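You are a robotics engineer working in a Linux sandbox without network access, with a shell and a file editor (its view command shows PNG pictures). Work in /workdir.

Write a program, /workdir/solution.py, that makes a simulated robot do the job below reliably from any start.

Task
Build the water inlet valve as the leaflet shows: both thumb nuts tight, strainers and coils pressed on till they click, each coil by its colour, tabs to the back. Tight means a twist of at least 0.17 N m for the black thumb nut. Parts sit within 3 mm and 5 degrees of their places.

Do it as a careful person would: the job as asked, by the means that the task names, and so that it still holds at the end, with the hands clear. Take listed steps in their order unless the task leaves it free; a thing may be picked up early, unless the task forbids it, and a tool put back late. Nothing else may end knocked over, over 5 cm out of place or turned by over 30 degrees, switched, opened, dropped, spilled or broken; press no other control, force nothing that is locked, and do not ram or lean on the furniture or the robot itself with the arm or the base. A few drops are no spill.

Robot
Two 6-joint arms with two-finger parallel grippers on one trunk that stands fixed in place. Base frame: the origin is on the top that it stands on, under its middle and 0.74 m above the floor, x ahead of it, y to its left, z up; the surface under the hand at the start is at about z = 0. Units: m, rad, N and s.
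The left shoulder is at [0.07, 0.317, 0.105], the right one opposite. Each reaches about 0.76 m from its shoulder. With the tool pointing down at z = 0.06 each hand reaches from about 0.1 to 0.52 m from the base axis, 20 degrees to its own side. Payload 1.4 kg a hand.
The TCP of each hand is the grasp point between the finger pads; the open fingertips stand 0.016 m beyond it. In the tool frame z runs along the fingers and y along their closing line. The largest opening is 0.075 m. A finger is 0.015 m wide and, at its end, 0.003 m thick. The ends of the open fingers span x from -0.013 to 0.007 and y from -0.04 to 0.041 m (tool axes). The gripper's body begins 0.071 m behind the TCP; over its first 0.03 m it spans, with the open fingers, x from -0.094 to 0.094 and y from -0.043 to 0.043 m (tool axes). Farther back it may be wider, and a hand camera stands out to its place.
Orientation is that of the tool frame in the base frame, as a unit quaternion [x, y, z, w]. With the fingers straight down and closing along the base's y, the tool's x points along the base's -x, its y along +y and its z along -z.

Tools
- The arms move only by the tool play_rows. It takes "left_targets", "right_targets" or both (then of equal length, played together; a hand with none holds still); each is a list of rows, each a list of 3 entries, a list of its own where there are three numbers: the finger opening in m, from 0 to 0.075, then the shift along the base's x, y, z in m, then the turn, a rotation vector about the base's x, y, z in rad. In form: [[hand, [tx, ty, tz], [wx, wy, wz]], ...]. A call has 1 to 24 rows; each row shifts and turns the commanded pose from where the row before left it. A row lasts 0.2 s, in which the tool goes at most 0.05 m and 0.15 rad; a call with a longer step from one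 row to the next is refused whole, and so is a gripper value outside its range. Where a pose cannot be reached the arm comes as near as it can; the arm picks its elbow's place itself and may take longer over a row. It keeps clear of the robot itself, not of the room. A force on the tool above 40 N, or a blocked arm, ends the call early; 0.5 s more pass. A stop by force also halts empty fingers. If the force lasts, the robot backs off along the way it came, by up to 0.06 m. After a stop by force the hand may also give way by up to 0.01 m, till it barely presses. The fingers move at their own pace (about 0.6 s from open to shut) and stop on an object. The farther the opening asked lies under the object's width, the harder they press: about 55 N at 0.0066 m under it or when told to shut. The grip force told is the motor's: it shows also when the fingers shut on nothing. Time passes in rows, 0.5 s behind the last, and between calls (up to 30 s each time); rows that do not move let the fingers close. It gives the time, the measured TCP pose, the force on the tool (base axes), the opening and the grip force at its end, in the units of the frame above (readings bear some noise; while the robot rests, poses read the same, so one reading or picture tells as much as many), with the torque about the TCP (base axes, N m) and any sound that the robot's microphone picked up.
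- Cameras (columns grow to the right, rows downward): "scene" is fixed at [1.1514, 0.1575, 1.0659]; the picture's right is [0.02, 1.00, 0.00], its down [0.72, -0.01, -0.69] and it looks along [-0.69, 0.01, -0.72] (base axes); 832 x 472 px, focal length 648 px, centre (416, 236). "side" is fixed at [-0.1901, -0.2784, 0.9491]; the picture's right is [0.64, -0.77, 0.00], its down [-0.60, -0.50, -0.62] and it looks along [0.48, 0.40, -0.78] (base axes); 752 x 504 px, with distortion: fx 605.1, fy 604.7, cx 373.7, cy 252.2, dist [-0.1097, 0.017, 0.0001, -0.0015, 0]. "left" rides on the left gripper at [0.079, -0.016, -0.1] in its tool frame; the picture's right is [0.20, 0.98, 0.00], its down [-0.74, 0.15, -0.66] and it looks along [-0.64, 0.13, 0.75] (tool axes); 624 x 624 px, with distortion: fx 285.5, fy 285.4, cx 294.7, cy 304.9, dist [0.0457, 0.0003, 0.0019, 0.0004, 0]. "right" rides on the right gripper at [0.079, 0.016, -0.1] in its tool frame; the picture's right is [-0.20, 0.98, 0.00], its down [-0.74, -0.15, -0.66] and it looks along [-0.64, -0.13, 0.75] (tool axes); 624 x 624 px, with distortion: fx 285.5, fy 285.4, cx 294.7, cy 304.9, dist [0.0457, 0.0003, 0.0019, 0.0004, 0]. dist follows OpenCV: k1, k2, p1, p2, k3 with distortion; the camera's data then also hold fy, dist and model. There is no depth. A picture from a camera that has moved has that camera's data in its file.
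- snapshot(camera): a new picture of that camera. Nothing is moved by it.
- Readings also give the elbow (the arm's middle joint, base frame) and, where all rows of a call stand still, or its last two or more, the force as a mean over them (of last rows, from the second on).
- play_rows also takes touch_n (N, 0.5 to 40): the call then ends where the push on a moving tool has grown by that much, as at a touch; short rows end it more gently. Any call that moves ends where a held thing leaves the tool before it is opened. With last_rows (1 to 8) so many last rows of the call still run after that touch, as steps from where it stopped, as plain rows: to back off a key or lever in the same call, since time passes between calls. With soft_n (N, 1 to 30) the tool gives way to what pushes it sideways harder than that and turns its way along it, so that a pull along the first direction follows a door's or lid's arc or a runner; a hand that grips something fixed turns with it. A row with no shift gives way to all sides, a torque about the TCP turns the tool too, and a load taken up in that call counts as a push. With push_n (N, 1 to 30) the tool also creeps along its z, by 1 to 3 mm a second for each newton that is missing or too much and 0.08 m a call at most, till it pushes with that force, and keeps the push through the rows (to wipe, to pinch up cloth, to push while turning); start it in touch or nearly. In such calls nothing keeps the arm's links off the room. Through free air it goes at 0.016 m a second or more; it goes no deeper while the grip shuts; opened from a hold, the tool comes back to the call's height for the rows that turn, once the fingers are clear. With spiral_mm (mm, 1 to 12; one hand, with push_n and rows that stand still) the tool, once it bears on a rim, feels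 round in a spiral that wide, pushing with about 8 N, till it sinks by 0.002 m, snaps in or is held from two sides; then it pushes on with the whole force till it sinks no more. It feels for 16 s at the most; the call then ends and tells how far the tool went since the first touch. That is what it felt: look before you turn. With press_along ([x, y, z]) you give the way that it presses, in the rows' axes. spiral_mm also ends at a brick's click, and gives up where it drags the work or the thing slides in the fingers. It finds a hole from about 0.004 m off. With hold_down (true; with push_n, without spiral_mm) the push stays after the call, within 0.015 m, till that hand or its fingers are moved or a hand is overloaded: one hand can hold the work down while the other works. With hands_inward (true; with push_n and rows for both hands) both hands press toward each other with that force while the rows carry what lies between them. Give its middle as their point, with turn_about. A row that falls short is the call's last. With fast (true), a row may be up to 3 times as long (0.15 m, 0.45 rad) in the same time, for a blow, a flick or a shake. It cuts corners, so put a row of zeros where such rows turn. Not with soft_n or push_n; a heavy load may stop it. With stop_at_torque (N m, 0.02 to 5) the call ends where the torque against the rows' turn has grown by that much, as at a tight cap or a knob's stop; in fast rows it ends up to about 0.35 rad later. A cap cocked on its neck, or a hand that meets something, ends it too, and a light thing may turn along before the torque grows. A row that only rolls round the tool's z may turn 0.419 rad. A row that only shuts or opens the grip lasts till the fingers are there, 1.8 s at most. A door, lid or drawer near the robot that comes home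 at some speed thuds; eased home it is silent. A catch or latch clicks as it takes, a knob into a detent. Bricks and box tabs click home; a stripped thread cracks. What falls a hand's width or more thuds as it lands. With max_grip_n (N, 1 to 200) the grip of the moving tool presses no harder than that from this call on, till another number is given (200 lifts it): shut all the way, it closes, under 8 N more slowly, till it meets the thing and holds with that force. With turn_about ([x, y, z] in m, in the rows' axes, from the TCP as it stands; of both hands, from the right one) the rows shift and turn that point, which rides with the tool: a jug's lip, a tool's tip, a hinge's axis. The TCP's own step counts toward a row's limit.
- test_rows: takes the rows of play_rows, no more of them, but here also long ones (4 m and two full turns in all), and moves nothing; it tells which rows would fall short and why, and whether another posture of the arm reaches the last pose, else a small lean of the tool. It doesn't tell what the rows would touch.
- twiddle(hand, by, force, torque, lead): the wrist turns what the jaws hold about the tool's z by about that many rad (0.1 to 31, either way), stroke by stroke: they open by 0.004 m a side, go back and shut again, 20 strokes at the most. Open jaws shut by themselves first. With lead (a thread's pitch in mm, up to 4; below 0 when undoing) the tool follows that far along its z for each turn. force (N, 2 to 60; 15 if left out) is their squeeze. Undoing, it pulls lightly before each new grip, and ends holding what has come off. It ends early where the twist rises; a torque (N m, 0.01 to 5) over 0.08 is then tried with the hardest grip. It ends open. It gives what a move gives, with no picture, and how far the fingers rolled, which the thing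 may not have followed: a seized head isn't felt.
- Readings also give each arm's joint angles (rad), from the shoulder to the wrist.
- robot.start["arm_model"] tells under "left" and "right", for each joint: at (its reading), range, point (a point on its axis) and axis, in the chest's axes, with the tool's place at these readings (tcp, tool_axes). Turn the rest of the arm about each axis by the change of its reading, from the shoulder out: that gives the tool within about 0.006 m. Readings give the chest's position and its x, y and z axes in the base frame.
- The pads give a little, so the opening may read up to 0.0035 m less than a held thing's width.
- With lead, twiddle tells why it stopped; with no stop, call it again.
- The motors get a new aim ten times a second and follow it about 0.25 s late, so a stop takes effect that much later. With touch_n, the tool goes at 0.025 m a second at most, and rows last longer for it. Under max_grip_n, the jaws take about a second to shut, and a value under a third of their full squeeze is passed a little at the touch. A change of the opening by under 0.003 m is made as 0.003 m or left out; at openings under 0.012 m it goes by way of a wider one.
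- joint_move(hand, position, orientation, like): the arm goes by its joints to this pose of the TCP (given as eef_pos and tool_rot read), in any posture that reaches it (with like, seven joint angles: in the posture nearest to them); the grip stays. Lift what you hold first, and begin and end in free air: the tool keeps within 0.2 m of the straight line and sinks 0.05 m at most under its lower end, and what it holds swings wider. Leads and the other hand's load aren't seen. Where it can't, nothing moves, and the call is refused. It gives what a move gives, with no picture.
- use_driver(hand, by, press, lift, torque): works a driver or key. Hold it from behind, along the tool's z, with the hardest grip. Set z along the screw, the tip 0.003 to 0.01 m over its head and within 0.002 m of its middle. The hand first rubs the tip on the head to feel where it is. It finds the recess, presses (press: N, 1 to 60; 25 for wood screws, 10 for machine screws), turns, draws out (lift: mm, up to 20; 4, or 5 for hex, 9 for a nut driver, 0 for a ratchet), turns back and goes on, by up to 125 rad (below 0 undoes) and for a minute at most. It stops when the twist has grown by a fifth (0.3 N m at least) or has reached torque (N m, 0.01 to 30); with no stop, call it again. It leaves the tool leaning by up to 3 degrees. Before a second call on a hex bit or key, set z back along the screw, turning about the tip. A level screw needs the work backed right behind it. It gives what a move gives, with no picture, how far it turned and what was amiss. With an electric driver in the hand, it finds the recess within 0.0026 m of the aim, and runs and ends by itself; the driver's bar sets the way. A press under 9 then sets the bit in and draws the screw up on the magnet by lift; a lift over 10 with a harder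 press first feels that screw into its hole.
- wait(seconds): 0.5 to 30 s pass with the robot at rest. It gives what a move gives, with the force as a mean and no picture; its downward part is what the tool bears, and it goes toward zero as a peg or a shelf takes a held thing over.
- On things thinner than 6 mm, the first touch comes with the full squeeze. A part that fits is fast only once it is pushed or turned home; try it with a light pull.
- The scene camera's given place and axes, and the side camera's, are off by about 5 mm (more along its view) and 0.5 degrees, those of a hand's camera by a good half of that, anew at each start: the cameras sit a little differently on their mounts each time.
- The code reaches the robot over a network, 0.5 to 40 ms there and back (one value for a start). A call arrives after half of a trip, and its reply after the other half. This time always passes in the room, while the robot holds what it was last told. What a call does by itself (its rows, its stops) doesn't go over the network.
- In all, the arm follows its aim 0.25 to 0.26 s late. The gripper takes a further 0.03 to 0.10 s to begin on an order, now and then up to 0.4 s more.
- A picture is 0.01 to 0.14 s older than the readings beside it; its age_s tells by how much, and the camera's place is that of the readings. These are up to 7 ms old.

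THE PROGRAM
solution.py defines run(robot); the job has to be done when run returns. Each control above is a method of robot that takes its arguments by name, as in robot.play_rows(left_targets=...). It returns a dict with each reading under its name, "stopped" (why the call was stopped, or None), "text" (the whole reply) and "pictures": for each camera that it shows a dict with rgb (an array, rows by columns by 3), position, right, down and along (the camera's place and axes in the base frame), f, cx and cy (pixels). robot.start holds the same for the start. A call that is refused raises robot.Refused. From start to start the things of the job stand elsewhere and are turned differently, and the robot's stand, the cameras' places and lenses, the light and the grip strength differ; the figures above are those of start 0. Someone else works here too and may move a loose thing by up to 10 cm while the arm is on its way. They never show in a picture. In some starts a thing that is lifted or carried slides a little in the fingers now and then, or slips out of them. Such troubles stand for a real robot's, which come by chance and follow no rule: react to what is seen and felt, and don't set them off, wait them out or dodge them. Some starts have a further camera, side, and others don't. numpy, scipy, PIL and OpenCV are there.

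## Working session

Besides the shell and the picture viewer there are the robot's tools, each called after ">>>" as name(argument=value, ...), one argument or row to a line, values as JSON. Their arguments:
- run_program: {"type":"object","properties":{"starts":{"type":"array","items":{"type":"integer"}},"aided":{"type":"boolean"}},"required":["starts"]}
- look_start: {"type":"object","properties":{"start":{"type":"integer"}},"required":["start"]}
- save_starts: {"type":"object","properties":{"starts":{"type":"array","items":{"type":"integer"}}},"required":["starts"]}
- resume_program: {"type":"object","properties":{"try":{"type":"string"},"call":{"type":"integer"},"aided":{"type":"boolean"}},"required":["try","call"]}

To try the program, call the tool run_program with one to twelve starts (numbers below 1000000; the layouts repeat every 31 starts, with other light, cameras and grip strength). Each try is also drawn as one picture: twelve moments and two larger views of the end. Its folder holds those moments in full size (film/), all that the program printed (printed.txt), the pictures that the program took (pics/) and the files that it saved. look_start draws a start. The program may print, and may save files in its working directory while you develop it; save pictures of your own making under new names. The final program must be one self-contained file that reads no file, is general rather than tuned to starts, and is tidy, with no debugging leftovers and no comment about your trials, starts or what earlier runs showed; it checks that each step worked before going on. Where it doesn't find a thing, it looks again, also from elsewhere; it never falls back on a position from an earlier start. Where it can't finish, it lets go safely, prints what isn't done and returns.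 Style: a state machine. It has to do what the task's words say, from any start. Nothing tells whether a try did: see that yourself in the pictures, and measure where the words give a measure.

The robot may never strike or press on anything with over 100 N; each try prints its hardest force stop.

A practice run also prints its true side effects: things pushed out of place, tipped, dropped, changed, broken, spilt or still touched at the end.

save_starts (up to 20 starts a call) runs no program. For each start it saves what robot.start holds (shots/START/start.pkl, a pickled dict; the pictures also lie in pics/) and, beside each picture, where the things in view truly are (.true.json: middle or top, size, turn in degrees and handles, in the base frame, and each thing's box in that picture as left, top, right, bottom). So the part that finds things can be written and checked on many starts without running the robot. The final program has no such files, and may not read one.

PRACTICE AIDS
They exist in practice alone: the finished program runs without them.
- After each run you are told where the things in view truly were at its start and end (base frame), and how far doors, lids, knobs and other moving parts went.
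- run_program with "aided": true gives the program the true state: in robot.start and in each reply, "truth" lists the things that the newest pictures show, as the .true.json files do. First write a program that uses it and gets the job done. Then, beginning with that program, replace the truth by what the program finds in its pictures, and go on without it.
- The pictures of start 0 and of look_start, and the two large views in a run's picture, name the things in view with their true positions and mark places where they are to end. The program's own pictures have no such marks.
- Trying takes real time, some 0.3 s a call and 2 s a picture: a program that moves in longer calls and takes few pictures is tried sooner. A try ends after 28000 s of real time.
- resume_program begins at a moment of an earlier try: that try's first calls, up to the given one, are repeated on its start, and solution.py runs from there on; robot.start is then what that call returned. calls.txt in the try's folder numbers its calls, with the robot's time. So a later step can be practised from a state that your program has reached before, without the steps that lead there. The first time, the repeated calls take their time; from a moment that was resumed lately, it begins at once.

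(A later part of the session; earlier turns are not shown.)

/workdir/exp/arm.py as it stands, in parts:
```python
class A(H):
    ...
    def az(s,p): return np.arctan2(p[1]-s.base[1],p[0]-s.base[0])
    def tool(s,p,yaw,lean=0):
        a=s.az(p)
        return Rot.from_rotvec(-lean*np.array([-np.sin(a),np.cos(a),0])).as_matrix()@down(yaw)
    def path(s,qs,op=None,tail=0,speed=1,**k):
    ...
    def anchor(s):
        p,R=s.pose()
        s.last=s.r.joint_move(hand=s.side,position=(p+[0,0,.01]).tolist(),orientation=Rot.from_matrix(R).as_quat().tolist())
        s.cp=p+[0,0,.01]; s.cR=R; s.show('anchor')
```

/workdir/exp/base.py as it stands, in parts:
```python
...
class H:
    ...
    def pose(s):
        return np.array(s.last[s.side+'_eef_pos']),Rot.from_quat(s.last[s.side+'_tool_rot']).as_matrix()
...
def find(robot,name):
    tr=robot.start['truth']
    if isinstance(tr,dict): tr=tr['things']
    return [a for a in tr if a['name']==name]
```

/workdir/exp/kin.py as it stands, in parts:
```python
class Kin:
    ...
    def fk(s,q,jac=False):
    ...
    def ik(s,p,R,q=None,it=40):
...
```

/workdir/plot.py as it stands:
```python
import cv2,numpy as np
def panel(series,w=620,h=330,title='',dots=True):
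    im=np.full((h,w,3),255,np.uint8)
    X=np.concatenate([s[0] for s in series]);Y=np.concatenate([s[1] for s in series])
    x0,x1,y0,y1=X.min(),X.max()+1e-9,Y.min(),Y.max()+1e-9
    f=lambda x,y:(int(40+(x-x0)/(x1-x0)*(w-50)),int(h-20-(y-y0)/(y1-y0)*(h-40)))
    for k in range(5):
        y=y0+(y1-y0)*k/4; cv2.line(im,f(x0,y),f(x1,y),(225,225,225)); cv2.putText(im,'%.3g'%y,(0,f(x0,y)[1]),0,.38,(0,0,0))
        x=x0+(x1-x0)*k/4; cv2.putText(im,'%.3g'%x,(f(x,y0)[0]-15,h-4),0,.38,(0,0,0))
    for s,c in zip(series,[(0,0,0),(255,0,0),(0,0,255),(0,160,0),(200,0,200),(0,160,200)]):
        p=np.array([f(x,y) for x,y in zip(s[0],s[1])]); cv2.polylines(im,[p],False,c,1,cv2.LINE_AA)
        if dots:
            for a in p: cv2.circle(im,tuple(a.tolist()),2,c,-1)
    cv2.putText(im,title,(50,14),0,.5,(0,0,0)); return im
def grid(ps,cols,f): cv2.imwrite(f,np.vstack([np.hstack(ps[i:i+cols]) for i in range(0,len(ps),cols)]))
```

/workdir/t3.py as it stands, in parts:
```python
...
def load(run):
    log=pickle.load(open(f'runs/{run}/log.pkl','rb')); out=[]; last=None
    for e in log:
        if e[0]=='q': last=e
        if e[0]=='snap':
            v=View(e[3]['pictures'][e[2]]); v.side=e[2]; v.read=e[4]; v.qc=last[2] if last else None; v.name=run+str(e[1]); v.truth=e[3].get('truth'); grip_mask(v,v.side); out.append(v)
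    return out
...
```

View /workdir/v/a.png

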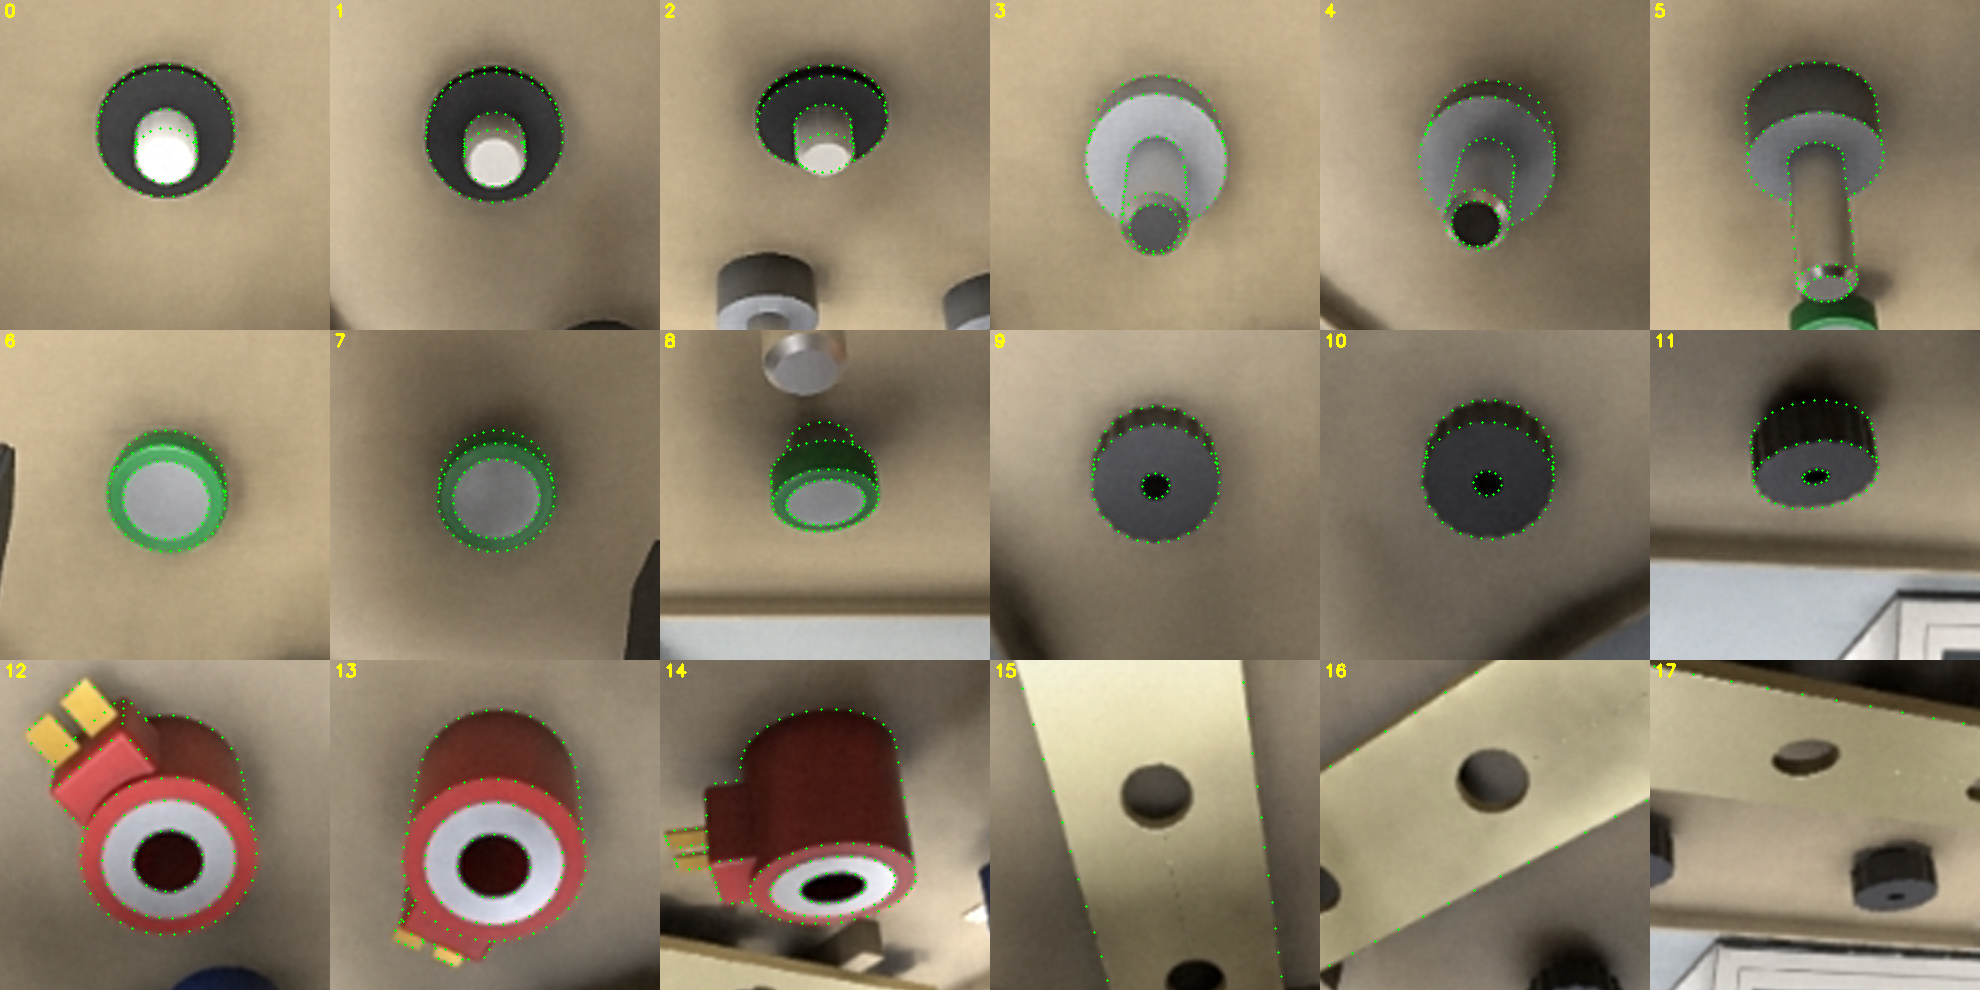

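```bash
cd /workdir && cat > t16.py <<'E'
exec(open('t13.py').read().split("for st in(11")[0])
from plot import *
ps=[]
for st in(11,23,25):
  start=pickle.load(open(f'shots/{st}/start.pkl','rb'))
  for side in('left','right'):
    O=[o for o in out if o['st']==st and o['side']==side]; K=Kin(start,side); M=O[0]['M']; X=[];Y=[]
    for o in O:
        t=o['cam']@inv(M); q=K.ik(t[:3,3],t[:3,:3],o['q'])[0]; J=K.fk(q,True)[2]
        X.append(o['qc']-q); Y.append(-J.T@o['F'])
    X=np.array(X);Y=np.array(Y); r=[np.polyfit(X[:,j],Y[:,j],1) for j in range(6)]
    print(st,side,'kp',np.array([a[0] for a in r]).round(1),'off',np.array([a[1] for a in r]).round(2),'res deg',np.degrees([np.std(Y[:,j]-np.polyval(r[j],X[:,j]))/r[j][0] for j in range(6)]).round(2))
    print('     lag max',np.degrees(X.max(0)).round(2),'min',np.degrees(X.min(0)).round(2))
log=pickle.load(open('runs/006_start11/log.pkl','rb'))
print([e for e in log if e[0]=='rows'][5][4]['text'])
HY=pickle.load(open('hy.pkl','rb'))
for st,Q in HY.items():
    Q=Q-Q.mean(0)[1]; n=np.arange(len(Q))
    ps+=[panel([(n,Q[:,k,j]) for k in range(3)],title=f'{st} J{j+1} cmd black read blue true red') for j in range(6)]
grid(ps,3,'v/a.png')
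E
python3 t16.py; cat exp/e3.py
```

```text
11 left kp [ 27.9 -39.7  89.1 -29.   -7.3   3.1] off [-0.05 -0.02 -0.02 -0.03  0.    0.02] res deg [ 0.45 -0.55  0.4  -1.6  -2.23  2.9 ]
     lag max [0.85 0.89 1.28 1.16 1.   1.12] min [-0.95 -0.89 -1.63 -1.34 -0.89 -0.43]
11 right kp [ 22.5 -47.4  87.9 -53.3   2.6  18.1] off [ 0.01 -0.36  0.1  -0.64 -0.04 -0.13] res deg [ 1.09 -1.01  1.03 -1.83  2.86  0.84]
     lag max [0.65 2.13 1.15 1.62 0.64 0.89] min [-0.87 -1.63 -2.88 -1.69 -0.75 -0.49]
23 left kp [ 33.2 -44.7 113.2  -8.5  -0.3  13.2] off [ 0.08  0.03  0.15 -0.41  0.01 -0.1 ] res deg [  0.64  -1.16   0.54 -11.03 -29.69   0.97]
     lag max [0.37 1.53 1.16 1.49 0.56 0.77] min [-0.67 -1.39 -1.88 -1.24 -0.83 -0.54]
23 right kp [ 20.  -39.   96.4 -36.2  -4.4   3.7] off [ 0.07 -0.13 -0.03 -0.27 -0.01  0.01] res deg [ 0.82 -0.8   0.55 -2.   -2.06  3.25]
     lag max [0.65 1.59 1.99 1.54 0.71 1.22] min [-1.11 -1.34 -2.3  -1.4  -0.72 -0.62]
25 left kp [ 31.4 -41.1  98.7 -15.5  -8.1   2.3] off [-0.   -0.12 -0.22 -0.08 -0.03  0.05] res deg [ 0.45 -0.68  0.29 -3.52 -1.85  3.96]
     lag max [0.67 0.91 1.47 0.96 0.71 1.  ] min [-0.78 -1.17 -1.26 -1.3  -0.84 -0.5 ]
25 right kp [ 60.1 -39.8 118.1 -48.5   2.7  17.6] off [-0.02 -0.37  0.17 -0.51  0.02 -0.11] res deg [ 0.37 -1.12  0.55 -2.02  3.49  1.03]
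     lag max [0.51 1.75 1.12 1.63 0.67 0.82] min [-0.52 -1.43 -2.29 -1.08 -1.03 -0.63]
t: 16.0
left_eef_pos: [0.3061, 0.1505, 0.1406]
left_tool_rot: [0.888, 0.444, 0.06, 0.102]
left_wrist_force: [2.7, -4.2, 4.1]
left_mean force: [2.16, -3.48, 2.65]
left_ft_torque: [0.03, 0.11, -0.07]
left_finger_gap: 0.075
left_gripper_force: 0.1
left_joint angles: [0.717, -0.155, 0.0, 1.936, 1.127, 1.604, -1.501]
left_elbow: [0.0439, 0.3138, 0.3659]
right_eef_pos: [0.2501, -0.5013, 0.1605]
right_tool_rot: [0.396, 0.914, -0.04, 0.083]
right_wrist_force: [4.3, -4.1, 3.2]
right_mean force: [4.24, -3.45, 3.3]
right_ft_torque: [0.02, 0.08, -0.03]
right_finger_gap: 0.075
right_gripper_force: 0.1
right_joint angles: [-0.81, 0.023, 0.0, 1.644, 1.288, 1.578, 0.007]
right_elbow: [0.0779, -0.3191, 0.369]
left joints allow a turn about the tool's z of: [0.524, -3.84]
chest position: [0.0, 0.0002, 0.1049]
chest axes: [[1.0, 0.0, 0.0], [0.0, 1.0, 0.0], [0.0, 0.0, 1.0]]
def run(robot):
    v=find(robot,'valve body')[0]; c=np.array(v['centre'])
    side='left' if c[1]>.05 else 'right'
    L=A(robot,side); L.anchor(); home=L.qc()
    a=L.az(c); p=np.r_[c[:2]+.04*np.array([np.cos(a),np.sin(a)]),.115]
    q0,m=L.K.ik(p,L.tool(p,a,0.0)); L.path([q0]); L.snap('h')
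    per=np.array([36,28,32,24,20,26]); amp=np.radians([3,3,3.5,5,3,4])
    for i in range(1,73):
        ph=(i/per+.25)%1; tri=np.where(ph<.5,4*ph-1,3-4*ph)
        L.path([q0+amp*tri*(1 if i<50 else .6)]); L.snap('h')
    L.path([home]); 
    Hs={side:L}; o='left' if side=='right' else 'right'; Hs[o]=A(robot,o); Hs[o].anchor()
    for name,s in (('diaphragm','left'),('guide tube','left'),('strainer','left'),('clamp plate','right'),('black thumb nut','right'),('red coil','right'),('white coil','right'),('blue coil','right')):
        L=Hs[s]; t=np.array(find(robot,name)[-1]['centre']); a=L.az(t); u=np.array([np.cos(a),np.sin(a)])
        for dr,z,yaw in((0,.1,0),(0.0,.075,-.7),(.0,.075,.7)):
            p=np.r_[t[:2]+dr*u,z]
            L.to(p,L.tool(p,a+yaw,.12)); L.snap(name)
    for s,L in Hs.items():
        L.shift([0,0,.04])
        for op in(.075,.05,.038,.025,.012,0.):
            L.shift([0,0,0],op=op,tail=2); L.snap('open')
    save()
```

View /workdir/v/a.png

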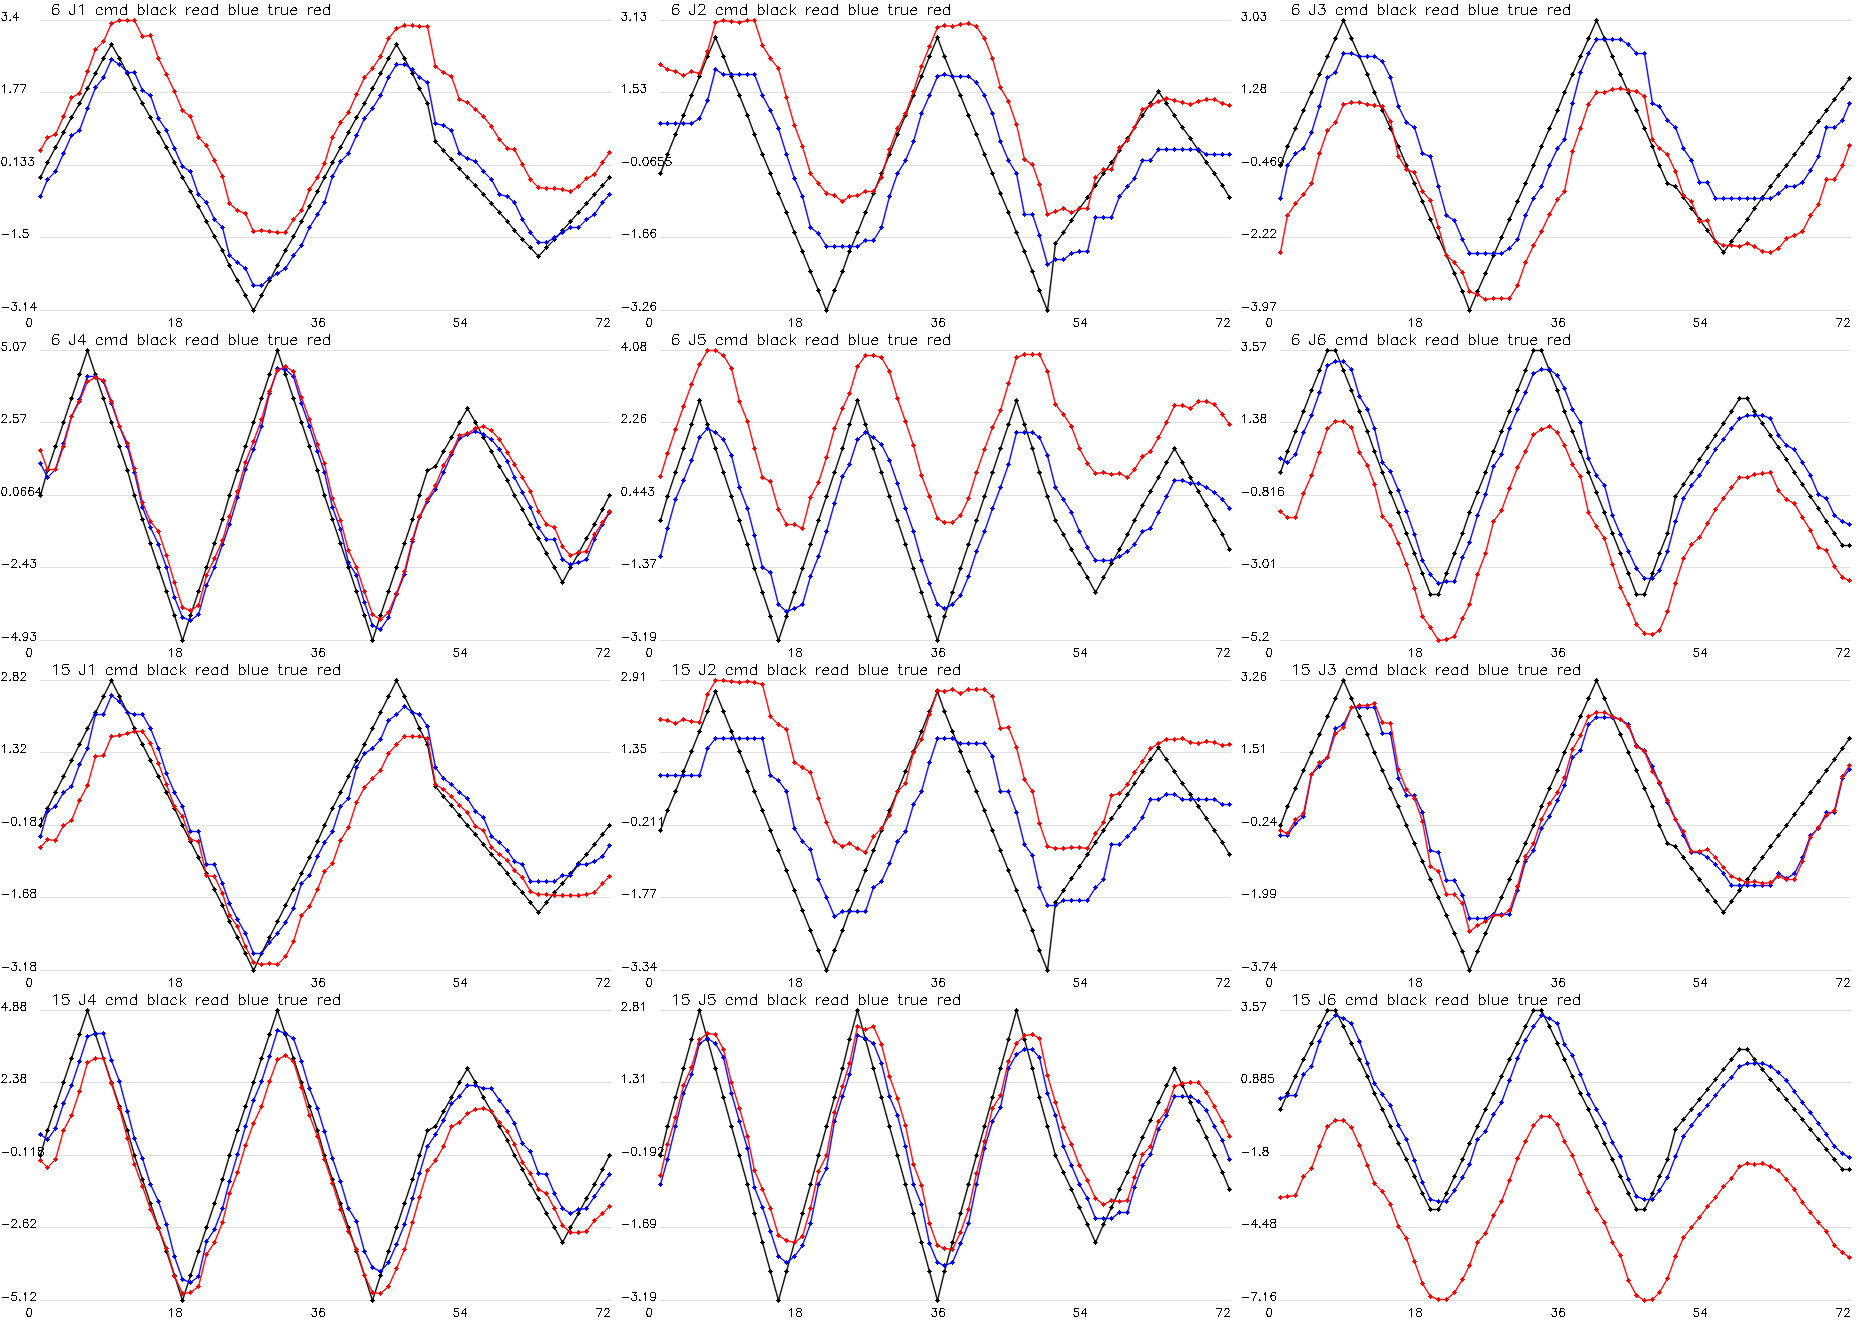

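```bash
cd /workdir && cat > t17.py <<'E'
exec(open('t13.py').read().split("for st in(11")[0])
for st in(11,23,25):
  start=pickle.load(open(f'shots/{st}/start.pkl','rb'))
  for side in('left','right'):
    O=[o for o in out if o['st']==st and o['side']==side]; K=Kin(start,side); M=O[0]['M']; X=[];Y=[]
    for o in O:
        t=o['cam']@inv(M); q=K.ik(t[:3,3],t[:3,:3],o['q'])[0]; J=K.fk(q,True)[2]
        X.append(-np.linalg.inv(J.T)*(o['qc']-q)); Y.append(o['F'])
    X=np.array(X);Y=np.array(Y)
    for nm,sl in(('F',slice(0,3)),('M',slice(3,6))):
        A=X[:,sl].reshape(-1,6); b=Y[:,sl].ravel(); k=np.linalg.lstsq(A,b,rcond=None)[0]
        print(st,side,nm,k.round(1),'res',np.std(b-A@k).round(2),'of',b.std().round(2))
print(K.pt,K.ax,K.tcp,K.at,K.lo,K.hi)
E
python3 t17.py
```

```text
11 left F [ 32.3  43.   39.9   5.8 -18.1  -4.7] res 1.11 of 3.19
11 left M [-1.   0.6 -0.5  6.4  4.1  2.4] res 0.04 of 0.06
11 right F [22.  51.2  8.4 -3.6 19.1  6.4] res 2.67 of 5.02
11 right M [ 0.6  1.1 -1.3  3.5  6.4  4.8] res 0.03 of 0.06
23 left F [ 35.3  35.4  32.9   3.  -17.4  -3.1] res 2.07 of 4.57
23 left M [ 0.2  0.6 -0.4  4.3  6.8  5.9] res 0.03 of 0.07
23 right F [14.5 41.  32.7  0.7 22.6  2.9] res 1.76 of 3.93
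23 right M [ 0.   1.2 -1.2  4.9  4.7  4.3] res 0.04 of 0.06
25 left F [31.  38.2 44.3  3.9 43.4  5.2] res 0.93 of 3.13
25 left M [-2.7 -0.1 -0.2  5.9  5.4  4.1] res 0.03 of 0.06
25 right F [ 58.3  59.   -2.9 -17.6 -35.4  -1.4] res 3.32 of 4.87
25 right M [-0.6  1.1 -1.4  3.1  5.1  5.2] res 0.03 of 0.06
[[ 0.06   -0.3     0.0644]
 [ 0.08   -0.2998  0.1053]
 [ 0.1928 -0.2987  0.344 ]
 [ 0.4441 -0.2962  0.3651]
 [ 0.4829 -0.2958  0.2907]
 [ 0.443  -0.2959  0.2558]] [[ 0.      0.      1.    ]
 [-0.0098  1.      0.    ]
 [-0.0098  1.      0.    ]
 [-0.0098  1.      0.    ]
 [-0.9999 -0.0098  0.01  ]
 [-0.0101  0.0106 -0.9999]] [ 0.3977 -0.2943  0.1252] [0.0098 0.4414 1.286  1.4242 1.5601 0.0136] [-2.5831 -1.5359  0.0349 -1.5359  0.0349 -2.0595] [3.0194 2.0595 3.0543 1.5359 3.1067 2.0595]
```

```bash
cd /workdir && cat > exp/e5.py <<'E'
def run(robot):
    L=A(robot,'left'); L.anchor(); K=L.K; rng=np.random.default_rng(0); out={}
    def est():
        q=L.q(); p,R=L.pose()
        for _ in range(2):
            pp,RR,J=K.fk(q,True); e=np.r_[(p-pp)/1e-4,Rot.from_matrix(R@RR.T).as_rotvec()/1e-3,(L.q()-q)/5e-4]
            q=q+np.linalg.lstsq(np.vstack([J[:3]/1e-4,J[3:]/1e-3,np.eye(6)/5e-4]),e,rcond=None)[0]
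        return q
    def rows(qs):
        rr=[]
        for q in qs:
            p,R=K.fk(q); rr.append([.075,(p-L.cp).tolist(),Rot.from_matrix(R@L.cR.T).as_rotvec().tolist()]); L.cp,L.cR=p,R
        L.rows(rr); return est()
    p=np.array([.30,.25,.12]); q0,m=K.ik(p,L.tool(p,L.az(p)+.5)); L.path([q0],tail=2)
    d=np.radians
    rec=[]; a=q0.copy()
    for s in [1]*35+[-1]*45:
        a=a+s*d(.1); rec.append((a,rows([a])))
    out['stair']=np.array(rec)
    band=d([.4,1.1,1.1,.7,.6,.5]); rec=[]
    for sg in(1,-1,1,-1):
        for amp in np.arange(.9,2.4,.125):
            q=est(); q2=rows([q+sg*amp*band,q]); rec.append((sg*amp,*(q2-q)))
    out['pulse']=np.array(rec)
    for name,seq in (('d1',[2.4*(-.9)**k for k in range(12)]),('d2',[x for k in range(8) for x in [2*(-.87)**k]*2])):
        rec=[]
        for i in range(12):
            g=q0+rng.uniform(-1,1,6)*d(2); L.path([g]); rec.append(rows([g+band*x for x in seq]+[g])-g)
        out[name]=np.array(rec)
    rec=[]
    for i in range(24):
        g=q0+rng.uniform(-1,1,6)*d(2); sg=np.array([1,1,1,-1,1,1])*(1 if i<12 else -1); L.path([g-sg*d(4)])
        rec.append(rows([g-sg*d(x) for x in(3,2,1,0,0)])-g)
    out['ramp']=np.array(rec)
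    L.path([q0]); rec=[]
    if robot.start['left_eef_pos'][0]>0 and np.linalg.norm(np.array(find(robot,'valve body')[0]['centre'][:2])-[.334,.183])<.003:
      for az in(-1.9,-.8,1.5):
        for r in(.11,.14,.17,.2,.24):
            for yaw in(-1.9,-1.3,-.6,0,.6,1.3,1.9):
                p=np.r_[L.base+r*np.array([np.cos(az),np.sin(az)]),.02]; R=L.tool(p,az+yaw); q,m=K.ik(p,R); 
                if m<.02: rec.append((az,r,yaw,'ik',q)); continue
                qu=K.ik(p+[0,0,.1],R)[0]; cp,cR=L.cp,L.cR; rr=[]
                for qq in [q0+(qu-q0)*i/8 for i in range(1,9)]+[q]:
                    pp,RR=K.fk(qq); rr.append([.075,(pp-cp).tolist(),Rot.from_matrix(RR@cR.T).as_rotvec().tolist()]); cp,cR=pp,RR
                rec.append((az,r,yaw,robot.test_rows(left_targets=rr)['text'],q))
    out['test']=rec
    pickle.dump(out,open('out.pkl','wb'))
E
cat exp/base.py exp/kin.py exp/arm.py exp/e5.py > solution.py
```

```text
(no output)
```

>>> run_program(
  starts=[0,3,5],
  aided=true,
)

```text
start 0: the program crashed; ended at 109 s after 132 calls; force stops 0; side effects: none; picture: runs/007_start0/film.png
truly, at the start (base frame, m): valve body middle [0.334, 0.183, 0.033], turned -162.0 degrees; diaphragm middle [0.167, 0.442, 0.007], turned 27.0 degrees; guide tube middle [0.326, 0.53, 0.027], turned -90.0 degrees; diaphragm middle [0.164, 0.538, 0.007], turned -103.0 degrees; guide tube middle [0.326, 0.46, 0.027], turned -90.0 degrees; diaphragm middle [0.256, 0.39, 0.011], turned -90.0 degrees; guide tube middle [0.326, 0.39, 0.027], turned -90.0 degrees; clamp plate middle [0.349, -0.1, 0.018], turned -89.0 degrees; black thumb nut middle [0.414, -0.039, 0.011], turned -89.0 degrees; strainer middle [0.396, 0.475, 0.013], turned -90.0 degrees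; black thumb nut middle [0.416, -0.119, 0.011], turned -89.0 degrees; strainer middle [0.396, 0.405, 0.013], turned -90.0 degrees; red coil middle [0.254, -0.103, 0.019], turned -89.0 degrees; white coil middle [0.262, -0.185, 0.019], turned -142.0 degrees; blue coil middle [0.253, -0.031, 0.019], turned -89.0 degrees; seal tray middle [0.334, 0.46, 0.007], turned -90.0 degrees
truly, at the end (base frame, m): valve body middle [0.334, 0.183, 0.033], turned -162.0 degrees; diaphragm middle [0.167, 0.442, 0.007], turned 27.0 degrees; guide tube middle [0.326, 0.53, 0.027], turned -90.0 degrees; diaphragm middle [0.164, 0.538, 0.007], turned -103.0 degrees; guide tube middle [0.326, 0.46, 0.027], turned -90.0 degrees; diaphragm middle [0.256, 0.39, 0.011], turned -90.0 degrees; guide tube middle [0.326, 0.39, 0.027], turned -90.0 degrees; clamp plate middle [0.349, -0.1, 0.018], turned -89.0 degrees; black thumb nut middle [0.414, -0.039, 0.011], turned -89.0 degrees; strainer middle [0.396, 0.475, 0.013], turned -90.0 degrees; black thumb nut middle [0.416, -0.119, 0.011], turned -89.0 degrees; strainer middle [0.396, 0.405, 0.013], turned -90.0 degrees; red coil middle [0.254, -0.103, 0.019], turned -89.0 degrees; white coil middle [0.262, -0.185, 0.019], turned -142.0 degrees; blue coil middle [0.253, -0.031, 0.019], turned -89.0 degrees; coil tray middle [0.329, -0.101, 0.008], turned -89.0 degrees
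anchor left t 1.3 cmd [0.1584 0.5382 0.1352] err mm [-1.6 -2.4 -5.8] deg [-0.6884  0.2264  0.0048] F [-0.9, -2.0, -3.2] gap 0.0749 None
Traceback (most recent call last):
  File "solution.py", line 139, in run
    g=q0+rng.uniform(-1,1,6)*d(2); L.path([g]); rec.append(rows([g+band*x for x in seq]+[g])-g)
                                                           ~~~~^^^^^^^^^^^^^^^^^^^^^^^^^^^^^
  File "solution.py", line 124, in rows
    L.rows(rr); return est()
    ~~~~~~^^^^
  File "solution.py", line 14, in rows
    s.last=s.r.play_rows(**{s.side+'_targets':rows},**k)
           ~~~~~~~~~~~~~^^^^^^^^^^^^^^^^^^^^^^^^^^^^^^^^
Refused: row 2 steps farther than a row can; nothing moved

start 3: the program crashed; ended at 110 s after 132 calls; force stops 0; side effects: none; picture: runs/007_start3/film.png
truly, at the start (base frame, m): valve body middle [0.323, 0.203, 0.033], turned -145.0 degrees; diaphragm middle [0.249, 0.568, 0.011], turned -16.0 degrees; guide tube middle [0.326, 0.53, 0.027], turned -90.0 degrees; diaphragm middle [0.105, 0.505, 0.007], turned 49.0 degrees; guide tube middle [0.326, 0.46, 0.027], turned -90.0 degrees; diaphragm middle [0.256, 0.39, 0.011], turned -90.0 degrees; guide tube middle [0.326, 0.39, 0.027], turned -90.0 degrees; clamp plate middle [0.354, -0.1, 0.018], turned -90.0 degrees; black thumb nut middle [0.421, -0.04, 0.011], turned -90.0 degrees; strainer middle [0.396, 0.475, 0.013], turned -90.0 degrees; black thumb nut middle [0.421, -0.12, 0.011], turned -90.0 degrees; strainer middle [0.396, 0.405, 0.013], turned -90.0 degrees; red coil middle [0.218, -0.11, 0.02], turned 106.0 degrees; white coil middle [0.269, -0.178, 0.019], turned 135.0 degrees; blue coil middle [0.259, -0.028, 0.019], turned -90.0 degrees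; seal tray middle [0.334, 0.46, 0.007], turned -90.0 degrees
truly, at the end (base frame, m): valve body middle [0.323, 0.203, 0.033], turned -145.0 degrees; diaphragm middle [0.249, 0.568, 0.011], turned -16.0 degrees; guide tube middle [0.326, 0.53, 0.027], turned -90.0 degrees; diaphragm middle [0.105, 0.505, 0.007], turned 49.0 degrees; guide tube middle [0.326, 0.46, 0.027], turned -90.0 degrees; diaphragm middle [0.256, 0.39, 0.011], turned -90.0 degrees; guide tube middle [0.326, 0.39, 0.027], turned -90.0 degrees; clamp plate middle [0.354, -0.1, 0.018], turned -90.0 degrees; black thumb nut middle [0.421, -0.04, 0.011], turned -90.0 degrees; strainer middle [0.396, 0.475, 0.013], turned -90.0 degrees; black thumb nut middle [0.421, -0.12, 0.011], turned -90.0 degrees; strainer middle [0.396, 0.405, 0.013], turned -90.0 degrees; red coil middle [0.218, -0.11, 0.02], turned 106.0 degrees; white coil middle [0.269, -0.178, 0.019], turned 135.0 degrees; blue coil middle [0.259, -0.028, 0.019], turned -90.0 degrees; coil tray middle [0.334, -0.1, 0.008], turned -90.0 degrees
anchor left t 0.8 cmd [0.1874 0.6275 0.1145] err mm [-0.1 -0.4 -5.2] deg [-0.1147  0.114   0.115 ] F [-1.6, -3.1, -2.9] gap 0.075 None
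Traceback (most recent call last):
  File "solution.py", line 139, in run
    g=q0+rng.uniform(-1,1,6)*d(2); L.path([g]); rec.append(rows([g+band*x for x in seq]+[g])-g)
                                                           ~~~~^^^^^^^^^^^^^^^^^^^^^^^^^^^^^
  File "solution.py", line 124, in rows
    L.rows(rr); return est()
    ~~~~~~^^^^
  File "solution.py", line 14, in rows
    s.last=s.r.play_rows(**{s.side+'_targets':rows},**k)
           ~~~~~~~~~~~~~^^^^^^^^^^^^^^^^^^^^^^^^^^^^^^^^
Refused: row 2 steps farther than a row can; nothing moved

start 5: the program crashed; ended at 106 s after 132 calls; force stops 0; side effects: none; picture: runs/007_start5/film.png
truly, at the start (base frame, m): valve body middle [0.253, 0.169, 0.033], turned -21.0 degrees; diaphragm middle [0.145, 0.628, 0.007], turned 139.0 degrees; guide tube middle [0.326, 0.53, 0.027], turned -90.0 degrees; diaphragm middle [0.257, 0.551, 0.011], turned 29.0 degrees; guide tube middle [0.326, 0.46, 0.027], turned -90.0 degrees; diaphragm middle [0.256, 0.39, 0.011], turned -90.0 degrees; guide tube middle [0.326, 0.39, 0.027], turned -90.0 degrees; clamp plate middle [0.354, -0.1, 0.018], turned -90.0 degrees; black thumb nut middle [0.421, -0.04, 0.011], turned -90.0 degrees; strainer middle [0.396, 0.475, 0.013], turned -90.0 degrees; black thumb nut middle [0.421, -0.12, 0.011], turned -90.0 degrees; strainer middle [0.396, 0.405, 0.013], turned -90.0 degrees; red coil middle [0.251, -0.084, 0.019], turned 123.0 degrees; white coil middle [0.217, -0.183, 0.02], turned 147.0 degrees; blue coil middle [0.259, -0.028, 0.019], turned -90.0 degrees; seal tray middle [0.334, 0.46, 0.007], turned -90.0 degrees
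truly, at the end (base frame, m): valve body middle [0.253, 0.169, 0.033], turned -21.0 degrees; diaphragm middle [0.145, 0.628, 0.007], turned 139.0 degrees; guide tube middle [0.326, 0.53, 0.027], turned -90.0 degrees; diaphragm middle [0.257, 0.551, 0.011], turned 29.0 degrees; guide tube middle [0.326, 0.46, 0.027], turned -90.0 degrees; diaphragm middle [0.256, 0.39, 0.011], turned -90.0 degrees; guide tube middle [0.326, 0.39, 0.027], turned -90.0 degrees; clamp plate middle [0.354, -0.1, 0.018], turned -90.0 degrees; black thumb nut middle [0.421, -0.04, 0.011], turned -90.0 degrees; strainer middle [0.396, 0.475, 0.013], turned -90.0 degrees; black thumb nut middle [0.421, -0.12, 0.011], turned -90.0 degrees; strainer middle [0.396, 0.405, 0.013], turned -90.0 degrees; red coil middle [0.251, -0.084, 0.019], turned 123.0 degrees; white coil middle [0.217, -0.183, 0.02], turned 147.0 degrees; blue coil middle [0.259, -0.028, 0.019], turned -90.0 degrees; coil tray middle [0.334, -0.1, 0.008], turned -90.0 degrees
anchor left t 0.8 cmd [0.3972 0.2933 0.1269] err mm [-0.4 -0.5 -4. ] deg [-0.0005 -0.0007 -0.1146] F [-4.7, -0.4, -2.9] gap 0.075 None
Traceback (most recent call last):
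  File "solution.py", line 139, in run
    g=q0+rng.uniform(-1,1,6)*d(2); L.path([g]); rec.append(rows([g+band*x for x in seq]+[g])-g)
                                                           ~~~~^^^^^^^^^^^^^^^^^^^^^^^^^^^^^
  File "solution.py", line 124, in rows
    L.rows(rr); return est()
    ~~~~~~^^^^
  File "solution.py", line 14, in rows
    s.last=s.r.play_rows(**{s.side+'_targets':rows},**k)
           ~~~~~~~~~~~~~^^^^^^^^^^^^^^^^^^^^^^^^^^^^^^^^
Refused: row 2 steps farther than a row can; nothing moved
```

```bash
cd /workdir && sed -i 's/band=d(\[.4,1.1,1.1,.7,.6,.5\])/band=d([.4,1.1,-1.1,.7,.6,.5])/' exp/e5.py && cat exp/base.py exp/kin.py exp/arm.py exp/e5.py > solution.py
```

```text
(no output)
```

>>> run_program(
  starts=[0,3],
  aided=true,
)

```text
start 0: the program ran to its end; ended at 272 s after 332 calls; force stops 0; side effects: none; picture: runs/008_start0/film.png
truly, at the start (base frame, m): valve body middle [0.334, 0.183, 0.033], turned -162.0 degrees; diaphragm middle [0.167, 0.442, 0.007], turned 27.0 degrees; guide tube middle [0.326, 0.53, 0.027], turned -90.0 degrees; diaphragm middle [0.164, 0.538, 0.007], turned -103.0 degrees; guide tube middle [0.326, 0.46, 0.027], turned -90.0 degrees; diaphragm middle [0.256, 0.39, 0.011], turned -90.0 degrees; guide tube middle [0.326, 0.39, 0.027], turned -90.0 degrees; clamp plate middle [0.349, -0.1, 0.018], turned -89.0 degrees; black thumb nut middle [0.414, -0.039, 0.011], turned -89.0 degrees; strainer middle [0.396, 0.475, 0.013], turned -90.0 degrees; black thumb nut middle [0.416, -0.119, 0.011], turned -89.0 degrees; strainer middle [0.396, 0.405, 0.013], turned -90.0 degrees; red coil middle [0.254, -0.103, 0.019], turned -89.0 degrees; white coil middle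 [0.262, -0.185, 0.019], turned -142.0 degrees; blue coil middle [0.253, -0.031, 0.019], turned -89.0 degrees; seal tray middle [0.334, 0.46, 0.007], turned -90.0 degrees
truly, at the end (base frame, m): valve body middle [0.334, 0.183, 0.033], turned -162.0 degrees; diaphragm middle [0.167, 0.442, 0.007], turned 27.0 degrees; guide tube middle [0.326, 0.53, 0.027], turned -90.0 degrees; diaphragm middle [0.164, 0.538, 0.007], turned -103.0 degrees; guide tube middle [0.326, 0.46, 0.027], turned -90.0 degrees; diaphragm middle [0.256, 0.39, 0.011], turned -90.0 degrees; guide tube middle [0.326, 0.39, 0.027], turned -90.0 degrees; clamp plate middle [0.349, -0.1, 0.018], turned -89.0 degrees; black thumb nut middle [0.414, -0.039, 0.011], turned -89.0 degrees; strainer middle [0.396, 0.475, 0.013], turned -90.0 degrees; black thumb nut middle [0.416, -0.119, 0.011], turned -89.0 degrees; strainer middle [0.396, 0.405, 0.013], turned -90.0 degrees; red coil middle [0.254, -0.103, 0.019], turned -89.0 degrees; white coil middle [0.262, -0.185, 0.019], turned -142.0 degrees; blue coil middle [0.253, -0.031, 0.019], turned -89.0 degrees; coil tray middle [0.329, -0.101, 0.008], turned -89.0 degrees
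anchor left t 1.3 cmd [0.1584 0.5382 0.1352] err mm [-1.6 -2.4 -5.8] deg [-0.6884  0.2264  0.0048] F [-0.9, -2.0, -3.2] gap 0.0749 None

start 3: the program ran to its end; ended at 271 s after 227 calls; force stops 0; side effects: none; picture: runs/008_start3/film.png
truly, at the start (base frame, m): valve body middle [0.323, 0.203, 0.033], turned -145.0 degrees; diaphragm middle [0.249, 0.568, 0.011], turned -16.0 degrees; guide tube middle [0.326, 0.53, 0.027], turned -90.0 degrees; diaphragm middle [0.105, 0.505, 0.007], turned 49.0 degrees; guide tube middle [0.326, 0.46, 0.027], turned -90.0 degrees; diaphragm middle [0.256, 0.39, 0.011], turned -90.0 degrees; guide tube middle [0.326, 0.39, 0.027], turned -90.0 degrees; clamp plate middle [0.354, -0.1, 0.018], turned -90.0 degrees; black thumb nut middle [0.421, -0.04, 0.011], turned -90.0 degrees; strainer middle [0.396, 0.475, 0.013], turned -90.0 degrees; black thumb nut middle [0.421, -0.12, 0.011], turned -90.0 degrees; strainer middle [0.396, 0.405, 0.013], turned -90.0 degrees; red coil middle [0.218, -0.11, 0.02], turned 106.0 degrees; white coil middle [0.269, -0.178, 0.019], turned 135.0 degrees; blue coil middle [0.259, -0.028, 0.019], turned -90.0 degrees; seal tray middle [0.334, 0.46, 0.007], turned -90.0 degrees
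truly, at the end (base frame, m): valve body middle [0.323, 0.203, 0.033], turned -145.0 degrees; diaphragm middle [0.249, 0.568, 0.011], turned -16.0 degrees; guide tube middle [0.326, 0.53, 0.027], turned -90.0 degrees; diaphragm middle [0.105, 0.505, 0.007], turned 49.0 degrees; guide tube middle [0.326, 0.46, 0.027], turned -90.0 degrees; diaphragm middle [0.256, 0.39, 0.011], turned -90.0 degrees; guide tube middle [0.326, 0.39, 0.027], turned -90.0 degrees; clamp plate middle [0.354, -0.1, 0.018], turned -90.0 degrees; black thumb nut middle [0.421, -0.04, 0.011], turned -90.0 degrees; strainer middle [0.396, 0.475, 0.013], turned -90.0 degrees; black thumb nut middle [0.421, -0.12, 0.011], turned -90.0 degrees; strainer middle [0.396, 0.405, 0.013], turned -90.0 degrees; red coil middle [0.218, -0.11, 0.02], turned 106.0 degrees; white coil middle [0.269, -0.178, 0.019], turned 135.0 degrees; blue coil middle [0.259, -0.028, 0.019], turned -90.0 degrees; coil tray middle [0.334, -0.1, 0.008], turned -90.0 degrees
anchor left t 0.8 cmd [0.1874 0.6275 0.1145] err mm [-0.1 -0.4 -5.2] deg [-0.1147  0.114   0.115 ] F [-1.6, -3.1, -2.9] gap 0.075 None
```

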